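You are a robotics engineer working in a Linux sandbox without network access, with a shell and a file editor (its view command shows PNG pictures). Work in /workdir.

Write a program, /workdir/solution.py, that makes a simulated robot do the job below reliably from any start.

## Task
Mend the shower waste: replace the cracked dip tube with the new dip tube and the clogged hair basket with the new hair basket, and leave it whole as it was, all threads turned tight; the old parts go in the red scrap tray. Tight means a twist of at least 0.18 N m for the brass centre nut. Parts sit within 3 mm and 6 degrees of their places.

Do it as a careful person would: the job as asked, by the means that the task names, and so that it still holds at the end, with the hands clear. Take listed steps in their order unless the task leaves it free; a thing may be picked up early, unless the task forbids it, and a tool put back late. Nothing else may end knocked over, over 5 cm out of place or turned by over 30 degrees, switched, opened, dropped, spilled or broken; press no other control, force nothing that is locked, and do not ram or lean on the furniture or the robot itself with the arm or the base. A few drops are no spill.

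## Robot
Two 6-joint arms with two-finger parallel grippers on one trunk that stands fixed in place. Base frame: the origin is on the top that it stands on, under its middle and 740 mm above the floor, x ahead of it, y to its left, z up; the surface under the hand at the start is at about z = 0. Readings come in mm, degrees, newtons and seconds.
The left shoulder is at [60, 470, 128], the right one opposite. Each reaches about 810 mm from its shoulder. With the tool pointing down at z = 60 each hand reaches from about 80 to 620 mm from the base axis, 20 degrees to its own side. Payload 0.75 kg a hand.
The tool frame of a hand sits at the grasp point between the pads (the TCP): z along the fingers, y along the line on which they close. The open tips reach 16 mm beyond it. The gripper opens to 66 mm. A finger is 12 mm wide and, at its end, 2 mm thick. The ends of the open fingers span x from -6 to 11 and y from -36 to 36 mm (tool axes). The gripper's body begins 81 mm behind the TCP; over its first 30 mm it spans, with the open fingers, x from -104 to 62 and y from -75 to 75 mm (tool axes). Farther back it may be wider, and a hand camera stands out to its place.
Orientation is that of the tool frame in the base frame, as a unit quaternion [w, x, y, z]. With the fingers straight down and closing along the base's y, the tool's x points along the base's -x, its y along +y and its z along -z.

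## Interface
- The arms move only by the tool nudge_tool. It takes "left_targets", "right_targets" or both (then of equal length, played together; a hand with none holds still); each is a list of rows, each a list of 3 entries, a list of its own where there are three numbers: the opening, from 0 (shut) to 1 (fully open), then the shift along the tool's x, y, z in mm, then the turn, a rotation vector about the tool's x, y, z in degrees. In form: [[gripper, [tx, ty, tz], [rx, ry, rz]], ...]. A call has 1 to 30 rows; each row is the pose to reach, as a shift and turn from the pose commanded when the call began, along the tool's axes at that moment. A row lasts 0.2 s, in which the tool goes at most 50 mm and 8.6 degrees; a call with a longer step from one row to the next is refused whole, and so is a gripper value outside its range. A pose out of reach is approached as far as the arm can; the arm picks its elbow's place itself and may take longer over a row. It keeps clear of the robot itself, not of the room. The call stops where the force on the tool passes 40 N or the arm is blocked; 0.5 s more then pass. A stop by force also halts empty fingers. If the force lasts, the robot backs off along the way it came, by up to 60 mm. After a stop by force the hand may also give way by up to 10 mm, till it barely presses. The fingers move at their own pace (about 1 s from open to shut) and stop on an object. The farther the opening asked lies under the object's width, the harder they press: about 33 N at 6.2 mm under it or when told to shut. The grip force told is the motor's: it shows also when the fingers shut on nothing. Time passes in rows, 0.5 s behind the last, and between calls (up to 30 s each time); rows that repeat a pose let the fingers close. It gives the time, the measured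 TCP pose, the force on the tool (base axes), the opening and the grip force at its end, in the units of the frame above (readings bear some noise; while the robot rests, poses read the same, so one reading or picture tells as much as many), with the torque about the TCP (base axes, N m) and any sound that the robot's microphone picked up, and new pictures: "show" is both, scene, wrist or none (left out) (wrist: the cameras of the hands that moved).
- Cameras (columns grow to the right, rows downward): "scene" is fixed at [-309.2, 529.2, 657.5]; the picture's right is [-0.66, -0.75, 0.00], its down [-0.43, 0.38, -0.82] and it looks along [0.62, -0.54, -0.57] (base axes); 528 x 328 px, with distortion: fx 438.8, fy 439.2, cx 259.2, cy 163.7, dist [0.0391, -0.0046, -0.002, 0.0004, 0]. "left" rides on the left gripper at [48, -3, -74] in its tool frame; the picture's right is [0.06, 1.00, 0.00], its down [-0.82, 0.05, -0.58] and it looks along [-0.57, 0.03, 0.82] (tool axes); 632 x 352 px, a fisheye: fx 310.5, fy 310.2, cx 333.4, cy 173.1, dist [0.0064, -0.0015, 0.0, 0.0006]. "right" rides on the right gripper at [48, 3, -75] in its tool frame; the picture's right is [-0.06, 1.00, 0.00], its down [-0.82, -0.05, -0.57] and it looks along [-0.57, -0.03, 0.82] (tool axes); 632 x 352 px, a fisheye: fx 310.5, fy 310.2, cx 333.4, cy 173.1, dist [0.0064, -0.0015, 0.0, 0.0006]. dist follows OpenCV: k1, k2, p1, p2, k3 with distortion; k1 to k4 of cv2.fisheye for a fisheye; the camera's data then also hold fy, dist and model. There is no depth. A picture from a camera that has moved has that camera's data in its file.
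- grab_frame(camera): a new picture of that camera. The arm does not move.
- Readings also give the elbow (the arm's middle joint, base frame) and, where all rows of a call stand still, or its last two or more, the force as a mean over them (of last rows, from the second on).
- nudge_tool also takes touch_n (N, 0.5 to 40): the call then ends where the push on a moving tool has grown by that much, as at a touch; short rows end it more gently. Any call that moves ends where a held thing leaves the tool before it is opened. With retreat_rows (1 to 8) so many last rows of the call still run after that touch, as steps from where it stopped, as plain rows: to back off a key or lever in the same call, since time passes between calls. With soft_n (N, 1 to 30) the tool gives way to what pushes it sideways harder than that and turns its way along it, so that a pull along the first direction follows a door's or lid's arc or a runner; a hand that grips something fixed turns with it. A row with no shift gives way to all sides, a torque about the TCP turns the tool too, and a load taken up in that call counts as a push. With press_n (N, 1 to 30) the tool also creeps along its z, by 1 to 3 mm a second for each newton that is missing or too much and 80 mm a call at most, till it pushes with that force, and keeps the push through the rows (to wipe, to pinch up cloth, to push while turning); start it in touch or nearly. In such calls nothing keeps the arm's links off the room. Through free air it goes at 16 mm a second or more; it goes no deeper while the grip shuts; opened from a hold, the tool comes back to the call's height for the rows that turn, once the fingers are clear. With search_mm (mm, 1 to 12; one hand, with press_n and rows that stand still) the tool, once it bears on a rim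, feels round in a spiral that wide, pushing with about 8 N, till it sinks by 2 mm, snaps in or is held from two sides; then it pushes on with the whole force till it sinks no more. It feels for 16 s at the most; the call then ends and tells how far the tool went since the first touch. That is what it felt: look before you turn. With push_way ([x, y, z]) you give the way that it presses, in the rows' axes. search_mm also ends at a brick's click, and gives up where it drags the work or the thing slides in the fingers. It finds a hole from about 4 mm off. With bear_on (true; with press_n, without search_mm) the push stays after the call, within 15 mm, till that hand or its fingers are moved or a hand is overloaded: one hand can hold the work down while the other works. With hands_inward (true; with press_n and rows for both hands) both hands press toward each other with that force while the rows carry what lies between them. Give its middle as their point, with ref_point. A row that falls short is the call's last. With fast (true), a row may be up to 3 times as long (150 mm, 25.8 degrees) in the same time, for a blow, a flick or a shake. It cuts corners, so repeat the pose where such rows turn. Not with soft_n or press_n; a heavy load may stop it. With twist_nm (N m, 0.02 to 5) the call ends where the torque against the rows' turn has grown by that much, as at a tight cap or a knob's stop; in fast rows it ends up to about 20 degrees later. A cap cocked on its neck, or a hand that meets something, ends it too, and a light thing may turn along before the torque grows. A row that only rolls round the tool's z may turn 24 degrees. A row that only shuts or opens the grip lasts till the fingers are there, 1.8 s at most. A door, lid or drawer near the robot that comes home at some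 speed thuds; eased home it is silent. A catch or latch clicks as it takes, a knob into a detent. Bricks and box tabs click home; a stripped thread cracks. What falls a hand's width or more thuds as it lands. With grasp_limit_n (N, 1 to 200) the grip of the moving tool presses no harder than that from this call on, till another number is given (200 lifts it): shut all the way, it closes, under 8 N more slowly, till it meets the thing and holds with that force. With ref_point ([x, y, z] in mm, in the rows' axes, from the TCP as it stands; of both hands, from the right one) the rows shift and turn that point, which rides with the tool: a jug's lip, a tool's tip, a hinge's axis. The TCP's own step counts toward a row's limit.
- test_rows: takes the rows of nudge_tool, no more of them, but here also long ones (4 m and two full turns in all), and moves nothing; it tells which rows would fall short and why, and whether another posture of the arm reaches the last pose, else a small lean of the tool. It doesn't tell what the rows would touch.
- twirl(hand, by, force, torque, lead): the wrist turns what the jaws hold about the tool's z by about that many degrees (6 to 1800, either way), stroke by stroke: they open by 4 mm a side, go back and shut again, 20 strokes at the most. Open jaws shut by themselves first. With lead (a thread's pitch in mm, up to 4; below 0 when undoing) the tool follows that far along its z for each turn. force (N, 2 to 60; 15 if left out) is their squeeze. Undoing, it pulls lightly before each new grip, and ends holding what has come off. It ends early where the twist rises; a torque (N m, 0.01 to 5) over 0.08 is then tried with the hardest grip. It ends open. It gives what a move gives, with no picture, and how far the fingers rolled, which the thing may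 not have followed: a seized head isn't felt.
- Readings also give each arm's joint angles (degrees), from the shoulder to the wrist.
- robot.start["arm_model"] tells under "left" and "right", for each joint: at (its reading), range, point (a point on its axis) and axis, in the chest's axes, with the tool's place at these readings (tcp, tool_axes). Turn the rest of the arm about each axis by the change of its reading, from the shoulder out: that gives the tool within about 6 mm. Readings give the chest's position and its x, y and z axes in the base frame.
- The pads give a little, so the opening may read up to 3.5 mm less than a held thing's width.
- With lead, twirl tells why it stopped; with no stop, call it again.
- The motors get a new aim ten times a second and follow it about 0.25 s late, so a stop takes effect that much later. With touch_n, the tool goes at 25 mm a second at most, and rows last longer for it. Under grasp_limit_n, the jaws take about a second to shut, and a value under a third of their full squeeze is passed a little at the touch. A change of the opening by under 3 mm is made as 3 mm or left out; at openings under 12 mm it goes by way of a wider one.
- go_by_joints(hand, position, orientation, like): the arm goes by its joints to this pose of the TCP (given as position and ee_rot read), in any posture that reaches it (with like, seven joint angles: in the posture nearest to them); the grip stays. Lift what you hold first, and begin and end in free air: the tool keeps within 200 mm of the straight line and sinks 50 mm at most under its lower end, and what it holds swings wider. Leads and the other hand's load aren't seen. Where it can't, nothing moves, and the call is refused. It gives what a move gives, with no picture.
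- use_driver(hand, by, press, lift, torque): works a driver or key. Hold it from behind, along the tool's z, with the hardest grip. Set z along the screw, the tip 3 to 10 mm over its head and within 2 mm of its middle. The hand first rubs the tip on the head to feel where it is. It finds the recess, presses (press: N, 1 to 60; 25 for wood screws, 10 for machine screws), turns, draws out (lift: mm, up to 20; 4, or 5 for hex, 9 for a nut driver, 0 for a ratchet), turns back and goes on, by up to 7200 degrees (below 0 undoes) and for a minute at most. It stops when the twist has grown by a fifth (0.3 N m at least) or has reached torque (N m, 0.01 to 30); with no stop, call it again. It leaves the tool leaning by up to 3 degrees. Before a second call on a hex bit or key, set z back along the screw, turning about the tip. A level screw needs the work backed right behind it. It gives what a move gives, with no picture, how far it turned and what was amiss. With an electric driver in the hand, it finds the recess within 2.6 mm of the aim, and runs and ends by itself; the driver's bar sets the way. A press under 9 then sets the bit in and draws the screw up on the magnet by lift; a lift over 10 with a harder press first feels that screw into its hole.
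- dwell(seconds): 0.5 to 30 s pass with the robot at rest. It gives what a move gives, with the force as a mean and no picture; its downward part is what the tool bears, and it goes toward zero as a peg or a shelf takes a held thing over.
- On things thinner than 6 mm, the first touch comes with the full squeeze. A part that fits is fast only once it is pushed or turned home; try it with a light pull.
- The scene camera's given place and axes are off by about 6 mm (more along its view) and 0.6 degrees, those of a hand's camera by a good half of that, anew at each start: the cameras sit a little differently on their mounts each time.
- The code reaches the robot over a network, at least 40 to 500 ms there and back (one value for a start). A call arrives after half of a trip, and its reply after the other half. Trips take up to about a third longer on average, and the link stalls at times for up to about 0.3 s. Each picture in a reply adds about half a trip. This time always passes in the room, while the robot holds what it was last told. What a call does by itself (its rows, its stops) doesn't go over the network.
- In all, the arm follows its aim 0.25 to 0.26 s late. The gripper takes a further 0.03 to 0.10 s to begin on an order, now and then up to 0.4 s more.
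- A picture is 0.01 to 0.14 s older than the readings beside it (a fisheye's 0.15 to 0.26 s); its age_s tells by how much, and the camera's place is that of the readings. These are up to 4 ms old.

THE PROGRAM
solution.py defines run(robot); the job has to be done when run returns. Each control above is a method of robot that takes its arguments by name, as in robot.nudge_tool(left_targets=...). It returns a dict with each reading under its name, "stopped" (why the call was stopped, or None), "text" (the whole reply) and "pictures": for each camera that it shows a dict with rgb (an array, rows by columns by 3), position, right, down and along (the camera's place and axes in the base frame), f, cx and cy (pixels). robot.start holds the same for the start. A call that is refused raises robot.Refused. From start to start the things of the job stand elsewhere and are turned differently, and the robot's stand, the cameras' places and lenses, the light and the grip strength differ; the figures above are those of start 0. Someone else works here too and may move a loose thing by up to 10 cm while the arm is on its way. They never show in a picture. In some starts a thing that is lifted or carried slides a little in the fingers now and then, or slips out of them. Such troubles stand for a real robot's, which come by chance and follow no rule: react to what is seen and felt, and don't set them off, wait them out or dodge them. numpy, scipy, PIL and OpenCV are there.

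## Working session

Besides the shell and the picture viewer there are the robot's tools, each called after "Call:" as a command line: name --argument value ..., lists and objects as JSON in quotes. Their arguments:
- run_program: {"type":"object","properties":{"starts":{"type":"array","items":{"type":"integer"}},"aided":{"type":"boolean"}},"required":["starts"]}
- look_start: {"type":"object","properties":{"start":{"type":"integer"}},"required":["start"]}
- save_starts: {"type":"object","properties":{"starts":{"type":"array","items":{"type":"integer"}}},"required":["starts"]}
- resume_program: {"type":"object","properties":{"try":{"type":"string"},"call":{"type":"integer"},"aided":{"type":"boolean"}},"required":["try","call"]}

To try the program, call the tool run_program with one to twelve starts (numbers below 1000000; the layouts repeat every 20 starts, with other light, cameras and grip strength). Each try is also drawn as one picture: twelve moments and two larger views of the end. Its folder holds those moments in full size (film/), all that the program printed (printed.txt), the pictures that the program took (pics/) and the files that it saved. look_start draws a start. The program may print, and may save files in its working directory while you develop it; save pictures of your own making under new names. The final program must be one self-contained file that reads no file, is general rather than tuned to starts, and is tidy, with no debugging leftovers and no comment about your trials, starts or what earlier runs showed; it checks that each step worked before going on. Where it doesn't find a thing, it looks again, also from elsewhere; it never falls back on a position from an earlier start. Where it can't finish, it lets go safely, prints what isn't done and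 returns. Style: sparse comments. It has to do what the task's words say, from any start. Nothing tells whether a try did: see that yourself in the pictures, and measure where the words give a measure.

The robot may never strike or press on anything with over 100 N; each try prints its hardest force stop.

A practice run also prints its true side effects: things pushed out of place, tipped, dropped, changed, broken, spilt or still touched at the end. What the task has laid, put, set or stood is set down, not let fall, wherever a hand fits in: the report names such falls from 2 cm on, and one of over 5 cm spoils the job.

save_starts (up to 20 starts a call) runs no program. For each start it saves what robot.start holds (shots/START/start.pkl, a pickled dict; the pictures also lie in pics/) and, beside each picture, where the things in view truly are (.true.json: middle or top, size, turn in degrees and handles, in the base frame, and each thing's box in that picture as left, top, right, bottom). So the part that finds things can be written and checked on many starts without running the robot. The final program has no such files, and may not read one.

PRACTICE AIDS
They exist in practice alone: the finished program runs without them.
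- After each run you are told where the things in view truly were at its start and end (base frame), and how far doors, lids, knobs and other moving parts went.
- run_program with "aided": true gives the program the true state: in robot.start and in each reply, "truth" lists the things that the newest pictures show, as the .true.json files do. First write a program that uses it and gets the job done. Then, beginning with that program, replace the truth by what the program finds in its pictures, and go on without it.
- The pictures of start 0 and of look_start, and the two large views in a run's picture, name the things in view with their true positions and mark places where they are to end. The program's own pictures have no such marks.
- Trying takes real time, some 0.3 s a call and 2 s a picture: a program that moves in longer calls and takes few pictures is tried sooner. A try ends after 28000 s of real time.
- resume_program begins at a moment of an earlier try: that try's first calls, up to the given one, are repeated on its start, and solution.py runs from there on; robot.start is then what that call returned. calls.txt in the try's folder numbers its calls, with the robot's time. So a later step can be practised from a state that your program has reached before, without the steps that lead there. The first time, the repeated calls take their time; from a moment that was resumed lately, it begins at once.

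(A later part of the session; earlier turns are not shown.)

```bash
cd /workdir; ls; wc -l src/* dev/*; cat src/a_head.py src/b_vision.py
```

```text
__pycache__
dev
old
pics
runs
shots
solution.py
src
start0
       63 src/a_head.py
      361 src/b_vision.py
      236 src/c_arm.py
      711 src/d_job.py
        3 dev/b.sh
       58 dev/base.py
       31 dev/cam.py
        9 dev/crop.py
    46665 dev/drops.pkl
       32 dev/drops.py
       17 dev/e1.py
       40 dev/e10.py
       29 dev/e11.py
       25 dev/e12.py
       17 dev/e13.py
       33 dev/e14.py
       28 dev/e15.py
       42 dev/e16.py
       35 dev/e17.py
       16 dev/e18.py
       25 dev/e19.py
       10 dev/e2.py
       21 dev/e20.py
       24 dev/e21.py
       20 dev/e22.py
        9 dev/e23.py
        6 dev/e3.py
       15 dev/e4.py
       11 dev/e5.py
       10 dev/e6.py
       18 dev/e7.py
       22 dev/e8.py
       26 dev/e9.py
       56 dev/fing.py
       61 dev/geo.py
       16 dev/ins.py
       13 dev/kin.py
      120 dev/log.py
       14 dev/ls.py
        3 dev/mk.sh
       28 dev/mkdrops.py
       16 dev/mont.py
       15 dev/show.py
       63 dev/slip.py
       45 dev/t_any.py
       16 dev/t_ground.py
    30373 dev/tipped.pkl
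       22 dev/vis.py
    79529 total
"""Mends a shower waste: takes it apart, swaps the dip tube and the hair basket, and builds it up again.

All parts are round, so they are found by fitting their circular edges to the hand cameras' pictures.
The arms first calibrate themselves on the waste. The nearer one works the cover and the nut while the other holds
the body down; the right one clears away the old parts and the left one brings the new.
"""
from contextlib import suppress
from functools import lru_cache

import cv2
import numpy as np
from scipy.optimize import least_squares
from scipy.spatial.transform import Rotation

UP = np.array([0.0, 0.0, 1.0])


def unit(v):
    v = np.asarray(v, float)
    return v / np.linalg.norm(v)


def norm(v):
    return float(np.linalg.norm(v))


def angle(a, b):
    return float(np.degrees(np.arccos(np.clip(unit(a) @ unit(b), -1, 1))))


def turn(vector):
    return Rotation.from_rotvec(vector, degrees=True).as_matrix()


def turn_of(matrix):
    return Rotation.from_matrix(matrix).as_rotvec(degrees=True)


def swing(a, b):
    """The least rotation that takes direction a to b."""
    c = np.cross(a, b)
    return turn(unit(c if norm(c) > 1e-9 else [1, 0, 0]) * angle(a, b))


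def frame(z, y):
    z = unit(z)
    y = unit(y - z * (y @ z))
    return np.column_stack([np.cross(y, z), y, z])


def heading(degrees):
    return np.array([np.cos(np.radians(degrees)), np.sin(np.radians(degrees)), 0.0])


def bearing(v):
    return float(np.degrees(np.arctan2(v[1], v[0])))


def down(yaw, tilt=0.0):
    """Fingers down, the hand camera looking toward the given bearing; tilt swings the tips that way."""
    return turn(-tilt * heading(yaw + 90)) @ frame(-UP, heading(yaw + 90))


class Shape:
    """A round part: edges (radius, height, +1 if lighter inside, -1 if outside, else 0), solids (r0, r1, z0, z1)
    and further rims (radius, height) that show when it is tipped."""

    def __init__(self, edges, solids, rims=(), walls=False):
        self.edges, self.solids, self.rims, self.walls = edges, solids, rims, walls
        self.radius = max(s[1] for s in solids)
        self.height = max(s[3] for s in solids)

    def carrying(self, other, z, seen=True):
        edges = [(r, h + z, s) for r, h, s in other.edges] if seen else []
        return Shape(self.edges + edges, self.solids + [(a, b, c + z, d + z) for a, b, c, d in other.solids])

    def all_round(self):
        return Shape([(r, z, 0) for r, z, *_ in (*self.edges, *self.rims)], self.solids, walls=True)

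    def extent(self, pose):
        """The heights of its lowest and its highest point."""
        heights = [pose.at(z)[2] + r * norm(pose.axis[:2]) * side for _, r, *ends in self.solids for z in ends for side in (1, -1)]
        return min(heights), max(heights)

    def gap(self, pose, points):
        q = (points - pose.foot) @ swing(UP, pose.axis)
        r, z = np.hypot(q[:, 0], q[:, 1]), q[:, 2]
        return min(np.max([r0 - r, r - r1, z0 - z, z - z1], axis=0).min() for r0, r1, z0, z1 in self.solids)


BODY = Shape([(66, 74.5, 0), (66, 68.6, 0), (54.4, 0, 0)],
             [(50.2, 66, 68.6, 74.5), (50.2, 54.4, 0, 68.6), (0, 54.4, 0, 4), (0, 4, 4, 89)])
TUBE = Shape([(49.5, 37, 1), (24, 48, 1), (20.3, 48, -1)], [(20.3, 49.5, 34, 37), (20.3, 24, 0, 48)],
             [(49.5, 34), (24, 0), (20.3, 0)])
BASKET = Shape([(24.5, 30, 0), (16.7, 30, -1), (8, 30, 1), (4.3, 30, -1), (18.9, 0, 0)],
               [(16.7, 24.5, 21, 30), (16.7, 18.9, 0, 21), (4.3, 8, 0, 30)], [(24.5, 21)])
OLD_BASKET = Shape([(24.5, 30, 0), (16.7, 30, -1), (24.5, 21, 0)], [(0, 24.5, 21, 30), (0, 18.9, 0, 21)], [(18.9, 0), (8, 30)])
NUT = Shape([(13.4, 14, 0), (13.4, 3, 0)], [(0, 13.4, 3, 14), (0, 8, 0, 3)],
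            [(4.7, 14), (5.3, 0)] * 2)  # its hole counts double: it tells top from bottom
COVER = Shape([(58, 27.1, 0), (58, 7.7, 0), (10.8, 45.3, 0)],
              [(0, 58, 25.8, 27.1), (0, 30, 27, 30), (0, 58, 7.7, 9), (0, 48, 0, 7.7), (0, 10.8, 27, 45.3)])
SHUT = BODY.carrying(COVER, 67)
STAND = Shape([(32, 38, 0), (24.4, 38, -1), (32, 4, 0)], [(24.4, 32, 0, 38)])
SNAG = Shape([], [(0, 8, -40, 3)])

CELL = 4
CELLS = np.dstack(np.mgrid[-160:600:CELL, -600:600:CELL]).astype(float)


class Pose:
    """Where a round part is: the middle of its foot, its axis, and how well it was seen."""

    def __init__(self, foot, axis=UP, score=0.0, seen=0.0):
        self.foot, self.axis, self.score, self.seen = np.array(foot, float), unit(axis), score, seen
        self.tipped = angle(axis, UP) > 6

    def at(self, height):
        return self.foot + self.axis * height

    def raised(self, height):
        return Pose(self.at(height), self.axis)

    def offset(self, point):
        """How far a point lies beside the axis, and how far along it."""
        along = float((point - self.foot) @ self.axis)
        return norm(point - self.at(along)), along


def leaning(yaw, lean):
    return Pose(0 * UP, -down(yaw, lean)[:, 2])


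def hidden(points, eye, shape, pose, margin=-0.3):
    """Which points the shape's solids hide from the eye."""
    axes = swing(UP, pose.axis)
    p, e = (points - pose.foot) @ axes, (eye - pose.foot) @ axes
    d = e - p
    dz = np.where(abs(d[:, 2]) < 1e-6, 1e-6, d[:, 2])
    nearest = -(p[:, :2] * d[:, :2]).sum(1) / np.maximum((d[:, :2] ** 2).sum(1), 1e-9)
    out = np.zeros(len(p), bool)
    for r0, r1, z0, z1 in shape.solids:
        t = np.clip(np.sort([(z0 - margin - p[:, 2]) / dz, (z1 + margin - p[:, 2]) / dz], axis=0), 0, 1)
        r = [np.linalg.norm(p[:, :2] + d[:, :2] * k[:, None], axis=1) for k in (t[0], t[1], np.clip(nearest, *t))]
        out |= (t[1] > t[0]) & (r[2] < r1 + margin) & (np.maximum(r[0], r[1]) > r0 - margin)
    return out


def circle(pose, radius, height):
    a = np.linspace(0, 2 * np.pi, 60)
    return pose.foot + np.column_stack([radius * np.cos(a), radius * np.sin(a), np.full(60, height)]) @ swing(UP, pose.axis).T


def tiles(spread):
    """Covers a wide area with squares: their middles and how far each reaches."""
    n = max(0, int(np.ceil((spread - 30) / 50)))
    middles = np.mgrid[-n:n + 1, -n:n + 1, 0:1].reshape(3, -1).T * 50.0
    return [(middle, 26 if n else spread) for middle in middles if norm(middle) < spread + 30]


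def tints(lab):
    return lab[..., 1:] / (lab[..., :1] + 16)


def sample(image, uv):
    flat = uv.reshape(-1, uv.shape[-2], 2).astype(np.float32)
    out = cv2.remap(image, flat[..., 0], flat[..., 1], cv2.INTER_LINEAR, borderMode=cv2.BORDER_REPLICATE)
    return out.reshape(uv.shape[:-1] + image.shape[2:])


class View:
    """A picture of a hand camera, taken from eye; the columns of axes are its right, down and forward."""

    def __init__(self, picture, eye, axes):
        self.rgb, self.eye, self.axes = picture['rgb'], eye, axes
        self.focal = np.array([picture['f'], picture['fy']])
        self.middle = np.array([picture['cx'], picture['cy']])
        self.dist = picture['dist']
        self.free = np.ones(self.rgb.shape[:2], np.uint8)
        self.free[:3] = self.free[-3:] = self.free[:, :3] = self.free[:, -3:] = 0
        lab = cv2.cvtColor(self.rgb.astype(np.float32) / 255, cv2.COLOR_RGB2Lab)
        self.lab = np.dstack([cv2.GaussianBlur(lab[..., k], (0, 0), s) for k, s in enumerate((0.7, 1.0, 1.0))])

    def pixels(self, q):
        r = np.maximum(np.hypot(q[..., 0], q[..., 1]), 1e-9)
        t = np.minimum(np.arctan2(r, q[..., 2]), 1.5)
        k, t2 = self.dist, t * t
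        bent = t * (1 + t2 * (k[0] + t2 * (k[1] + t2 * (k[2] + t2 * k[3]))))
        return q[..., :2] * (bent / r)[..., None] * self.focal + self.middle

    def project(self, points):
        return self.pixels((points - self.eye) @ self.axes)

    def index(self, uv):
        h, w = self.free.shape
        return np.clip(uv[..., 1] + 0.5, 0, h - 1).astype(int), np.clip(uv[..., 0] + 0.5, 0, w - 1).astype(int)

    def block(self, outline):
        cv2.fillPoly(self.free, [np.round(self.project(outline)).astype(np.int32)], 0)

    def hide(self, shape, pose):
        rims = np.vstack([circle(pose, r + 2, z) for _, r, *heights in shape.solids for z in heights])
        cv2.fillConvexPoly(self.free, cv2.convexHull(np.round(self.project(rims)).astype(np.int32)), 0)

    @lru_cache(maxsize=2)
    def edge_maps(self, blur):
        """Edge strength for 16 directions: either way, and getting darker along the direction."""
        gx, gy = (cv2.Sobel(self.lab, cv2.CV_32F, k, 1 - k, scale=0.25) for k in (1, 0))
        total = (gx * gx + gy * gy).sum(2) + 1e-3
        disc = cv2.getStructuringElement(cv2.MORPH_ELLIPSE, (2 * blur + 1, 2 * blur + 1))
        maps = np.zeros((32,) + self.free.shape, np.uint8)
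        for k in range(8):
            g = gx * float(np.cos(k * np.pi / 8)) + gy * float(np.sin(k * np.pi / 8))
            power = (g * g).sum(2)
            strength = (255 * power / (power + 16) * (power / total) ** 2).astype(np.uint8)
            for slot, part in ((k, strength), (16 + k, strength * (g[..., 0] < 0)), (24 + k, strength * (g[..., 0] > 0))):
                maps[slot] = np.where(self.free, cv2.GaussianBlur(cv2.dilate(part, disc), (0, 0), 0.5 * blur), 64)
            maps[8 + k] = maps[k]
        return maps

    def outline(self, shape, pose, others=(), pitch=3.0):
        """Unhidden points of the shape's edges in its own axes, with their normals in the picture and their signs."""
        axes, scale = swing(UP, pose.axis), self.focal[0] / norm(pose.at(shape.height / 2) - self.eye)
        points, tangents, signs = [], [], []
        for r, z, sign in shape.edges:
            a = np.linspace(0, 2 * np.pi, int(np.clip(2 * np.pi * r * scale / pitch, 10, 450 / pitch)), endpoint=False)
            points.append(np.column_stack([r * np.cos(a), r * np.sin(a), np.full(len(a), z)]))
            tangents.append(np.column_stack([-np.sin(a), np.cos(a), 0 * a]))
            signs.append(np.full(len(a), sign))
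        eye = (self.eye - pose.foot) @ axes
        for _, r, z0, z1 in shape.solids * shape.walls:
            z = np.arange(z0 + 1, z1, pitch / scale)
            for side in (1, -1):
                way = bearing(eye) + side * np.degrees(np.arccos(r / max(r, norm(eye[:2]))))
                points.append(r * heading(way) + z[:, None] * UP)
                tangents.append(np.tile(UP, (len(z), 1)))
                signs.append(np.zeros(len(z), int))
        points, tangents, signs = np.vstack(points), np.vstack(tangents), np.concatenate(signs)
        world = pose.foot + points @ axes.T
        keep = ~hidden(world, self.eye, shape, pose)
        for other, where in others:
            keep &= ~hidden(world, self.eye, other, where, 1.5)
        t = self.project(world + 0.1 * tangents @ axes.T) - self.project(world)
        normals = np.column_stack([-t[:, 1], t[:, 0]]) / np.maximum(np.linalg.norm(t, axis=1), 1e-9)[:, None]
        return points[keep], normals[keep], signs[keep]

    def candidates(self, shape, pose, spread, depth, others=(), count=3):
        """The best matches of the outline on a grid of places round the pose."""
        points, normals, signs = self.outline(shape, pose, others, 7.0)
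        if len(points) < 8:
            return []
        ray = pose.at(shape.height) - self.eye
        blur = 2 if spread * self.focal[0] / norm(ray) > 20 else 1
        step = norm(ray) / self.focal[0] * (blur + 1)
        n, m = int(np.ceil(spread / step)), int(np.ceil(depth / (step * norm(ray) / shape.radius / 1.5)))
        grid = np.mgrid[-n:n + 1, -n:n + 1, -m:m + 1].reshape(3, -1).T * [step, step, depth / max(m, 1)]
        shifts = grid * [1, 1, 0] + grid[:, 2:] * ray / max(abs(ray[2]), 0.5 * norm(ray))
        sector = np.round(np.arctan2(normals[:, 1], normals[:, 0]) / (np.pi / 8)).astype(int)
        slot = np.where(signs == 0, sector % 16, 16 + (sector + 8 * (signs < 0)) % 16)
        q = ((pose.foot + points @ swing(UP, pose.axis).T - self.eye) @ self.axes).astype(np.float32)
        rows, cols = self.index(self.pixels(q + (shifts @ self.axes).astype(np.float32)[:, None]))
        scores = self.edge_maps(blur)[slot, rows, cols].mean(1)
        found = []
        for _ in range(count):
            k = scores.argmax()
            found.append(Pose(pose.foot + shifts[k], pose.axis, float(scores[k])))
            scores[(abs(grid - grid[k]) <= [1.5 * step, 1.5 * step, 1.01 * depth / max(m, 1)]).all(1)] = 0
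        return found

    def snap(self, uv, normals, signs, span):
        """How far along its normal the likeliest edge lies from each point, and its strength from 0 to 1."""
        s = np.arange(-span - 1.5, span + 1.6, 0.5)
        lab = sample(self.lab, uv[:, None] + normals[:, None] * s[:, None])
        g, s = lab[:, 4:] - lab[:, :-4], s[2:-2]
        size = np.linalg.norm(g, axis=2) * (g[..., 0] * signs[:, None] <= 0)
        left, mid, right = size[:, :-2], size[:, 1:-1], size[:, 2:]
        worth = mid / (mid + 8) * (mid >= left) * (mid >= right) * np.exp(-0.5 * (s[1:-1] / span) ** 2)
        i, k = np.arange(len(uv)), worth.argmax(1)
        a, b, c = left[i, k], mid[i, k], right[i, k]
        fine = 0.25 * (c - a) / np.maximum(2 * b - a - c, 1e-3)
        return s[1:-1][k] + np.clip(fine, -0.25, 0.25), b * b / (b * b + 9) * (worth[i, k] > 0)

    def refine(self, shape, pose, prior, lean, depth, others=(), spans=(5, 4, 3, 2.5, 2, 1.5, 1.5)):
        """Draws the outline onto the picture's edges; lean and depth tell how far the prior may be off."""
        foot, axis, half = pose.foot, pose.axis, shape.height
        for span in spans:
            points, normals, signs = self.outline(shape, Pose(foot, axis), others)
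            total, axes = len(points), swing(UP, axis)
            arms = (points - UP * half) @ axes.T
            world = foot + axis * half + arms
            keep = self.free[self.index(self.project(world))] > 0
            if keep.sum() < 15:
                return Pose(foot, axis)
            arms, world, normals, signs = arms[keep], world[keep], normals[keep], signs[keep]
            uv = self.project(world)
            gap, strength = self.snap(uv, normals, signs, span)
            pull = np.column_stack([((self.project(world + 0.1 * e) - uv) * normals).sum(1) * 10 for e in np.eye(3)])
            jacobian = np.column_stack([pull, np.cross(arms, pull) @ axes[:, :2] * np.pi / 180])
            stiff = np.array([1e-3, 1e-3, 4 / depth ** 2, 4 / lean ** 2, 4 / lean ** 2])
            back = np.r_[prior.at(half) - foot - axis * half, turn_of(swing(axis, prior.axis)) @ axes[:, :2]]
            x = np.zeros(5)
            for width in (span, span / 2, span / 3, span / 3):
                w = strength / (1 + ((gap - jacobian @ x) / width) ** 2) ** 2
                x = np.linalg.solve(jacobian.T @ (jacobian * w[:, None]) + np.diag(stiff), jacobian.T @ (w * gap) + stiff * back)
            top = foot + axis * half + x[:3]
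            axis = turn(axes[:, :2] @ x[3:]) @ axis
            foot = top - axis * half
        hits = strength * np.exp(-0.5 * ((gap - jacobian @ x) / 0.7) ** 2)
        return Pose(foot, axis, float(hits.sum() / (len(hits) + 8)), len(hits) / total)

    def fit(self, shape, prior, spread=12.0, depth=8.0, lean=3.0, others=()):
        """The best pose of the shape within about spread of the prior."""
        found = [pose for shift, reach in tiles(spread)
                 for pose in self.candidates(shape, Pose(prior.foot + shift, prior.axis), reach, depth, others)]
        found = sorted(found, key=lambda p: -p.score)[:4 + int(spread / 50)] + [prior]
        fits = [self.refine(shape, p, prior, lean, depth, others) for p in found]
        return max(fits, key=lambda p: p.score * min(1, p.seen / 0.4))

    def guesses(self, shape, tint, middle, spread, depth, step, others):
        """Likely poses of a shape that may lie any way up, the best first; its axis is tried every step degrees."""
        axes = [turn(tilt * heading(way)) @ UP for tilt in range(0, 181, step)
                for way in np.linspace(0, 360, max(1, round(360 * np.sin(np.radians(tilt)) / step)), endpoint=False)]
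        found = [pose for shift, reach in tiles(spread) for axis in axes
                 for pose in self.candidates(shape, Pose(middle + shift - axis * shape.height / 2, axis), reach, depth, others, 1)]
        found = sorted((p for p in found if shape.extent(p)[0] > -15), key=lambda p: -p.score)[:500]
        found = sorted(found, key=lambda p: -p.score * self.share(shape, p, tint))[:16]
        fits = [self.refine(shape, p, p, 20, 15, others) for p in found]
        return sorted(fits, key=lambda p: -self.merit(shape, p, tint))

    def share(self, shape, pose, tint):
        """How much of the part shows this colour, regardless of brightness."""
        if tint is None:
            return 1.0
        points = np.vstack([circle(pose, r - 1.5, z) for _, r, z0, z1 in shape.solids for z in (z0 + 1, z1 - 1)])
        at = self.index(self.project(points))
        off = np.linalg.norm(tints(self.lab[at][self.free[at] > 0]) - tint, axis=1)
        return float((off < 0.13 + 0.25 * norm(tint)).sum() / (len(off) + 1))

    def merit(self, shape, pose, tint):
        return pose.score * min(1, pose.seen / 0.3) * min(1, self.share(shape, pose, tint) / 0.5)

    def ground(self, z):
        """The colours that the picture shows on a level plane, cell by cell, with weights that favour a steep view."""
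        points = np.dstack([CELLS, np.full(CELLS.shape[:2], z)])
        at, rays = self.index(self.project(points)), points - self.eye
        rays /= np.linalg.norm(rays, axis=2)[..., None]
        return self.lab[at], self.free[at] * (rays[..., 2] < -0.4) * (rays @ self.axes[:, 2] > 0.55) * rays[..., 2] ** 6


def find_tray(views, last=None):
    """The red tray's middle and the bearing of its long side, or None."""
    votes, weights = np.zeros((2,) + CELLS.shape[:2], np.float32)
    for view in views:
        lab, weight = view.ground(14)
        red = (tints(lab)[..., 0] > 0.35) & (lab[..., 1] > 0.7 * lab[..., 2])
        weight *= red | (lab[..., 0] > 20)
        votes += weight * np.where(red, 1, -0.7)
        weights += weight
    votes /= np.maximum(weights, 1e-6)
    best, found = 300, None
    for way in np.arange(-90, 90, 3.0) + (last[1] if last else 0):
        inside = (abs(np.mgrid[-40:41, -40:41].transpose(1, 2, 0) * CELL @ turn(way * UP)[:2, :2]) < [122, 102]).all(2)
        score = cv2.filter2D(votes, -1, inside.astype(np.float32), borderType=cv2.BORDER_CONSTANT)
        if last:
            score -= 0.5 * (np.linalg.norm(CELLS - last[0][:2], axis=2) + 2 * abs(way - last[1]))
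        if score.max() > best:
            best, found = score.max(), (np.r_[CELLS.reshape(-1, 2)[score.argmax()], 4], way)
    return found


def find_room(views):
    """For each cell, how far the bare table top reaches round it; the top has the commonest colour."""
    labs, weights = (np.array(a) for a in zip(*(view.ground(0) for view in views)))
    weights *= labs[..., 0] > 18
    tint = tints(labs)
    top = np.median(tint[(weights > 0) & (CELLS[..., 0] < 150)], axis=0)
    bare = (weights * np.where(np.linalg.norm(tint - top, axis=3) < 0.08, 1, -1)).sum(0) > 0
    bare = cv2.medianBlur(bare.astype(np.uint8), 5)
    return cv2.distanceTransform(np.pad(bare, 1), cv2.DIST_L2, 5)[1:-1, 1:-1] * CELL


FINGER = np.array([[-8.74, 0, -25], [-1.86, 0, 16.6], [8.63, 0, 16.6], [16.0, 6.6, -12]])
FINGER_SHADOW = np.array([[-19, -1, -75], [-10, -1, -25], [-2.8, -1, 17.6], [9.6, -1, 17.6], [17, 6, -10], [23, 12, -30],
                          [27, 30, -38], [27, 70, -40], [-5, 70, -75]])


def finger_points(outline, width, side, steps):
    points = np.vstack([a + (b - a) * t[:, None] for a, b, t in zip(outline, outline[1:], steps)])
    return (points + [0, width / 2, 0]) * [1, side, 1]


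def camera_mount(picture, position, axes, width):
    """The camera's place and axes in the tool frame, from the outline of the open fingers, and the share that matched."""
    given = Rotation.from_matrix(np.column_stack([picture[k] for k in ('right', 'down', 'along')])).as_matrix()
    view = View(picture, (picture['position'] - position) @ axes, axes.T @ given)
    steps = [np.linspace(0, 0.95, 16), np.linspace(0.2, 0.8, 8), np.linspace(0.1, 1, 16)]
    ends = [np.vstack([finger_points(FINGER, width, s, [t + d for t in steps]) for s in (1, -1)]) for d in (0, 0.01)]
    q, ahead = ((p - view.eye) @ view.axes for p in ends)

    def seen(x, points=q):
        return view.pixels((points - x[:3]) @ turn(x[3:]))

    t = seen(np.zeros(6), ahead) - seen(np.zeros(6))
    normals = np.column_stack([t[:, 1], -t[:, 0]]) / np.linalg.norm(t, axis=1)[:, None] * np.repeat([1, -1], 40)[:, None]
    light = np.log(cv2.GaussianBlur(view.rgb.max(2).astype(np.float32), (0, 0), 0.7) + 10)
    grid = np.mgrid[-7:7.1:0.7, -7:7.1:0.7, -21:21.1:1.5].reshape(3, -1).T
    uv = view.pixels(q - grid[:, None])
    contrast = np.clip(sample(light, uv + 2.5 * normals) - sample(light, uv - 2.5 * normals), -0.6, 0.6)
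    x = np.r_[grid[contrast.mean(1).argmax()], 0, 0, 0]
    stiff = np.array([0.01, 0.01, 0.01, 3, 3, 3])
    for span in (5, 3, 2, 1.5, 1.5):
        uv = seen(x)
        gap, strength = view.snap(uv, normals, np.full(len(uv), -1), span)
        jacobian = np.column_stack([((seen(x + 0.01 * e) - uv) * normals).sum(1) * 100 for e in np.eye(6)])
        w = strength / (1 + (2 * gap / span) ** 2)
        x += np.linalg.solve(jacobian.T @ (jacobian * w[:, None]) + np.diag(stiff), jacobian.T @ (w * gap) - stiff * x)
    return view.eye + view.axes @ x[:3], view.axes @ turn(x[3:]), float(np.mean((abs(gap) < 0.8) & (strength > 0.3)))


def mask_fingers(view, position, axes, width):
    steps = [np.linspace(0, 1, 6)] * len(FINGER_SHADOW)
    for side in (1, -1):
        view.block(position + finger_points(FINGER_SHADOW, width, side, steps) @ axes.T)
```

```bash
cd /workdir; cat src/c_arm.py
```

```text
JOINTS = [0, 1, 3, 4, 5, 6]
STIFFNESS = np.array([0.75, 4.6, 4.0, 0.17, 0.65, 0.18])  # N m per degree
SAG = np.array([0.0, -1.1, -0.38, 0.0, -0.05, 0.0])
SPARE = np.array([10, 10, 20, 10, 10, 10])
REACH, HAND = 580.0, 200.0  # shoulder to wrist with the elbow still bent; wrist to TCP


@lru_cache
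def hand_points(width):
    """Points on the fingers and on the underside of the gripper's body, in the tool frame."""
    z = np.linspace(16.6, -45, 18)
    back, front, thick = (np.interp(z, [-45, -32, -12, 16.6], v) for v in ([-15, -11, -7, -2], [27, 25, 17, 8.6], [42, 14, 7, 1.5]))
    half = np.vstack([np.column_stack([x, width / 2 + y, z]) for x in (back, front) for y in (thick, 0 * z)]
                     + [np.mgrid[-104:67:17, 0:76:25, -81:-80].reshape(3, -1).T])
    return np.vstack([half, half * [1, -1, 1]])


def upheld(position, axes, steepest):
    """Whether the tool tilts by no more than that, with its body above the trays' walls."""
    return angle(axes[:, 2], -UP) <= steepest and min((position + axes @ [x, 0, -81])[2] for x in (-104, 66)) > 33


class Trouble(Exception):
    """The job cannot go on."""


class Retry(Exception):
    """The step has to be begun again."""


class Lost(Exception):
    """Names an arm and a part that is not where that arm should have it."""


class Arm:
    """One arm, in calibrated poses. Its joints stick, so their aims lead them by the play that friction leaves."""

    def __init__(self, robot, name):
        self.robot, self.name = robot, name
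        model, chest = robot.start['arm_model'][name], np.array(robot.start['chest position'])
        self.zero, self.ranges = np.array(model['at'])[JOINTS], np.array(model['range'])[JOINTS]
        self.pivots = np.array(model['point'])[JOINTS] + chest
        self.spindles = np.array([unit(model['axis'][j]) for j in JOINTS])
        self.tool = chest + model['tcp'], Rotation.from_matrix(np.array(model['tool_axes']).T).as_matrix()
        self.shoulder = self.pivots[1]
        self.side = np.sign(self.shoulder[1])
        self.offsets, self.lead, self.grip = np.zeros(6), np.zeros(6), 1.0
        self.load, self.hold, self.lean = None, None, 0
        self.read(robot.start)
        self.eye, self.gaze, _ = camera_mount(robot.start['pictures'][name], self.position, self.axes, self.width)

    def read(self, reply):
        """Joint angles and pose are both rounded, so the two readings are merged."""
        w, x, y, z = reply[self.name + '_ee_rot']
        joints = np.array(reply[self.name + '_joint angles'])[JOINTS]
        position, axes, jacobian = self.kinematics(joints)
        error = np.r_[reply[self.name + '_position'] - position, turn_of(Rotation.from_quat([x, y, z, w]).as_matrix() @ axes.T)]
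        weighted = jacobian.T * [0.2, 0.2, 0.2, 1, 1, 1]
        self.joints = joints + self.offsets + np.linalg.solve(weighted @ jacobian + np.eye(6), weighted @ error)
        self.position, self.axes, _ = self.kinematics(self.joints)
        self.width, self.reply = reply[self.name + '_width'], reply
        return reply

    def kinematics(self, joints):
        """The TCP's position and axes, and their change per degree of each joint."""
        steps = turn(self.spindles * (joints - self.zero)[:, None])
        rotation, shift, spindles, pivots = np.eye(3), np.zeros(3), [], []
        for step, spindle, pivot in zip(steps, self.spindles, self.pivots):
            spindles.append(rotation @ spindle)
            pivots.append(rotation @ pivot + shift)
            rotation = rotation @ step
            shift = pivots[-1] - rotation @ pivot
        position = rotation @ self.tool[0] + shift
        jacobian = np.hstack([np.radians(np.cross(spindles, position - np.array(pivots))), spindles]).T
        return position, rotation @ self.tool[1], jacobian

    def solve(self, position, axes, joints):
        for _ in range(12):
            p, a, jacobian = self.kinematics(joints)
            error = np.r_[position - p, turn_of(axes @ a.T)]
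            step = np.linalg.solve(jacobian.T @ jacobian + 0.01 * np.eye(6), jacobian.T @ error)
            joints = joints + step / max(1, abs(step).max() / 25)
            if abs(jacobian @ step).max() < 0.05:
                break
        return joints

    def toward(self, point):
        return bearing(point - self.shoulder)

    def reaches(self, position, axes):
        return norm(position - HAND * axes[:, 2] - self.shoulder) < REACH

    def manages(self, position, axes):
        """Whether the joints take this pose with travel to spare."""
        joints = self.solve(position, axes, self.joints)
        spare = np.minimum(joints - self.ranges[:, 0], self.ranges[:, 1] - joints)
        return self.reaches(position, axes) and norm(self.kinematics(joints)[0] - position) < 2 and (spare > SPARE).all()

    def slant(self, position):
        """The least tilt of the fingers away from the shoulder with which the arm reaches this far."""
        return next((t for t in range(0, 40, 2) if self.reaches(position, down(self.toward(position), t))), 40)

    def move(self, position=None, axes=None, grip=None, force=None, pace=22.0, **options):
        """Goes straight to a pose. With force, it expects to meet something there and bears on it with that many N."""
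        position = self.position if position is None else np.array(position, float)
        axes = self.axes if axes is None else axes
        self.grip = self.grip if grip is None else grip
        shift, twist = position - self.position, turn_of(axes @ self.axes.T)
        count = int(np.ceil(max(norm(shift) / pace, norm(twist) / 4.5))) + 2
        joints, lead, bias = self.joints, self.lead, SAG - self.offsets
        aims = [self.kinematics(joints + bias + lead)[:2]]
        for k in range(1, count + 1):
            share = np.sin(k / count * np.pi / 2)
            place = self.position + share * shift
            before, joints = joints, self.solve(place, turn(share * twist) @ self.axes, joints)
            play = np.array([0.15, 0.0016 * norm((place - self.shoulder)[:2]), 0.37, 0.1, 0.15, 0.15])
            if force is None:
                lead = np.clip(np.clip(lead, -play, play) + 15 * play * (joints - before), -play, play)
            else:
                strain = np.degrees(self.kinematics(joints)[2][:3].T @ force) / 1000 / STIFFNESS
                goal = strain + play * np.clip(5 * (joints - self.joints + strain), -1, 1)
                lead = self.lead + share * (goal - self.lead)
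            aims.append(self.kinematics(joints + bias + lead)[:2])
        start = self.joints
        reply = self.send(aims, **options)
        self.lead = joints + lead - self.joints
        if reply['stopped']:
            self.lead = np.zeros(6)
        elif force is None:
            slid = (abs(self.joints - start) > 0.2) & (lead * (self.joints - start) > 0.9 * play * abs(self.joints - start))
            self.lead = np.clip(self.lead + 0.6 * slid * (lead - self.lead), -play - 0.2, play + 0.2)
        if self.load:
            if reply['stopped']:
                self.rest()
            if self.width < self.load.width - 8:
                part, self.load = self.load, None
                part.pose = self.held()
                raise Lost(self, part)
        return reply

    def send(self, aims, **options):
        path = aims[:1]
        for position, axes in aims[1:]:
            p, a = path[-1]
            twist = turn_of(axes @ a.T)
            count = int(max(norm(position - p) / 45, norm(twist) / 8)) + 1
            path += [(p + (position - p) * k / count, turn(twist * k / count) @ a) for k in range(1, count + 1)]
        for first in range(0, len(path) - 1, 30):
            p, a = path[first]
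            rows = [[self.grip, ((q - p) @ a).tolist(), turn_of(a.T @ b).tolist()] for q, b in path[first + 1:first + 31]]
            if self.read(self.robot.nudge_tool(**{self.name + '_targets': rows}, **options))['stopped']:
                break
        return self.reply

    def rest(self, grip=None, **options):
        """Keeps the aims as they are; the fingers may move."""
        self.grip = self.grip if grip is None else grip
        aim = self.joints + self.lead
        self.read(self.robot.nudge_tool(**{self.name + '_targets': [[self.grip, [0, 0, 0], [0, 0, 0]]]}, **options))
        self.lead = aim - self.joints
        return self.reply

    def roll(self, degrees, grip=None, step=20.0, **options):
        """Turns the wrist alone, once the fingers have moved; clockwise from above is positive."""
        count, aim = int(np.ceil(abs(degrees) / step)), self.joints + self.lead
        self.grip = self.grip if grip is None else grip
        rows = [[self.grip, [0, 0, 0], [0, 0, degrees * k / count]] for k in range(grip is None, count + 1)]
        self.read(self.robot.nudge_tool(**{self.name + '_targets': rows}, **options))
        self.lead = np.r_[(aim - self.joints)[:5], 0] * (not self.reply['stopped'])
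        return self.reply

    def twist(self):
        return self.reply[self.name + '_wrist_torque'][2]

    def settle(self, position, axes, within=1.0, height=1.5, tries=6):
        """Moves and corrects until the TCP is that near, sideways and in height."""
        for _ in range(tries):
            self.move(position, axes)
            miss = self.position - position
            if self.reply['stopped']:
                break
            if norm(miss[:2]) < within and abs(miss[2]) < height and norm(turn_of(axes @ self.axes.T)) < 1.2:
                return True
        return False

    def lower(self, position, axes):
        """Comes down on a pose by feel; False if the tool lands on something before."""
        for _ in range(2):
            self.move(position, axes, pace=5, touch_n=12)
            if self.position[2] < position[2] + 4:
                return True
        return False

    def held(self):
        return Pose(self.position + self.axes @ self.hold.foot, self.axes @ self.hold.axis)

    def keep(self, pose):
        self.hold = Pose((pose.foot - self.position) @ self.axes, pose.axis @ self.axes)

    def placing(self, spot, yaw):
        """The tool's pose that has the held part rest on that spot, at the lean that the grip asks for."""
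        shape, pose = self.load.shape, leaning(yaw, self.lean)
        axes = down(yaw, self.lean + np.degrees(np.arctan2(-self.hold.axis[0], -self.hold.axis[2])))
        axes = swing(axes @ self.hold.axis, pose.axis) @ axes
        return spot - np.r_[pose.at(shape.height / 2)[:2], shape.extent(pose)[0]] - axes @ self.hold.foot, axes

    def look(self):
        picture = self.rest(show='wrist')['pictures'][self.name]
        view = View(picture, self.position + self.axes @ self.eye, self.axes @ self.gaze)
        mask_fingers(view, self.position, self.axes, self.width)
        return view


def calibrate(arms, sightings):
    """Finds the joints' offsets from sightings (arm, joints, middle and axis in the tool frame) of the shut waste."""

    def misfit(x):
        rows = [x[:18] / np.tile([1, 1, 1, 2, 2, 2, 0.5, 0.5, 0.5], 2) * 0.6]
        for arm, joints, middle, axis in sightings:
            own = x[9 * arms.index(arm):][:9]
            position, axes, _ = arm.kinematics(joints + own[:6])
            axes = axes @ turn(own[6:])
            rows.append(np.r_[position + axes @ middle - np.r_[x[18:], 90], np.degrees(axes @ axis)[:2] * 1.5]
                        * 130 / norm(middle - arm.eye))
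        return np.concatenate(rows)

    guess = np.median([arm.kinematics(q)[0] + arm.kinematics(q)[1] @ middle for arm, q, middle, _ in sightings], axis=0)
    x = least_squares(misfit, np.r_[np.zeros(18), guess[:2]], loss='soft_l1', f_scale=3).x
    x = least_squares(misfit, x, loss='cauchy', f_scale=1.5).x
    for arm, own in zip(arms, (x[:9], x[9:18])):
        arm.offsets = arm.offsets + own[:6]
        arm.eye, arm.gaze = turn(own[6:]) @ arm.eye, turn(own[6:]) @ arm.gaze
        arm.read(arm.reply)
    return Pose(np.r_[x[18:], 0])
```

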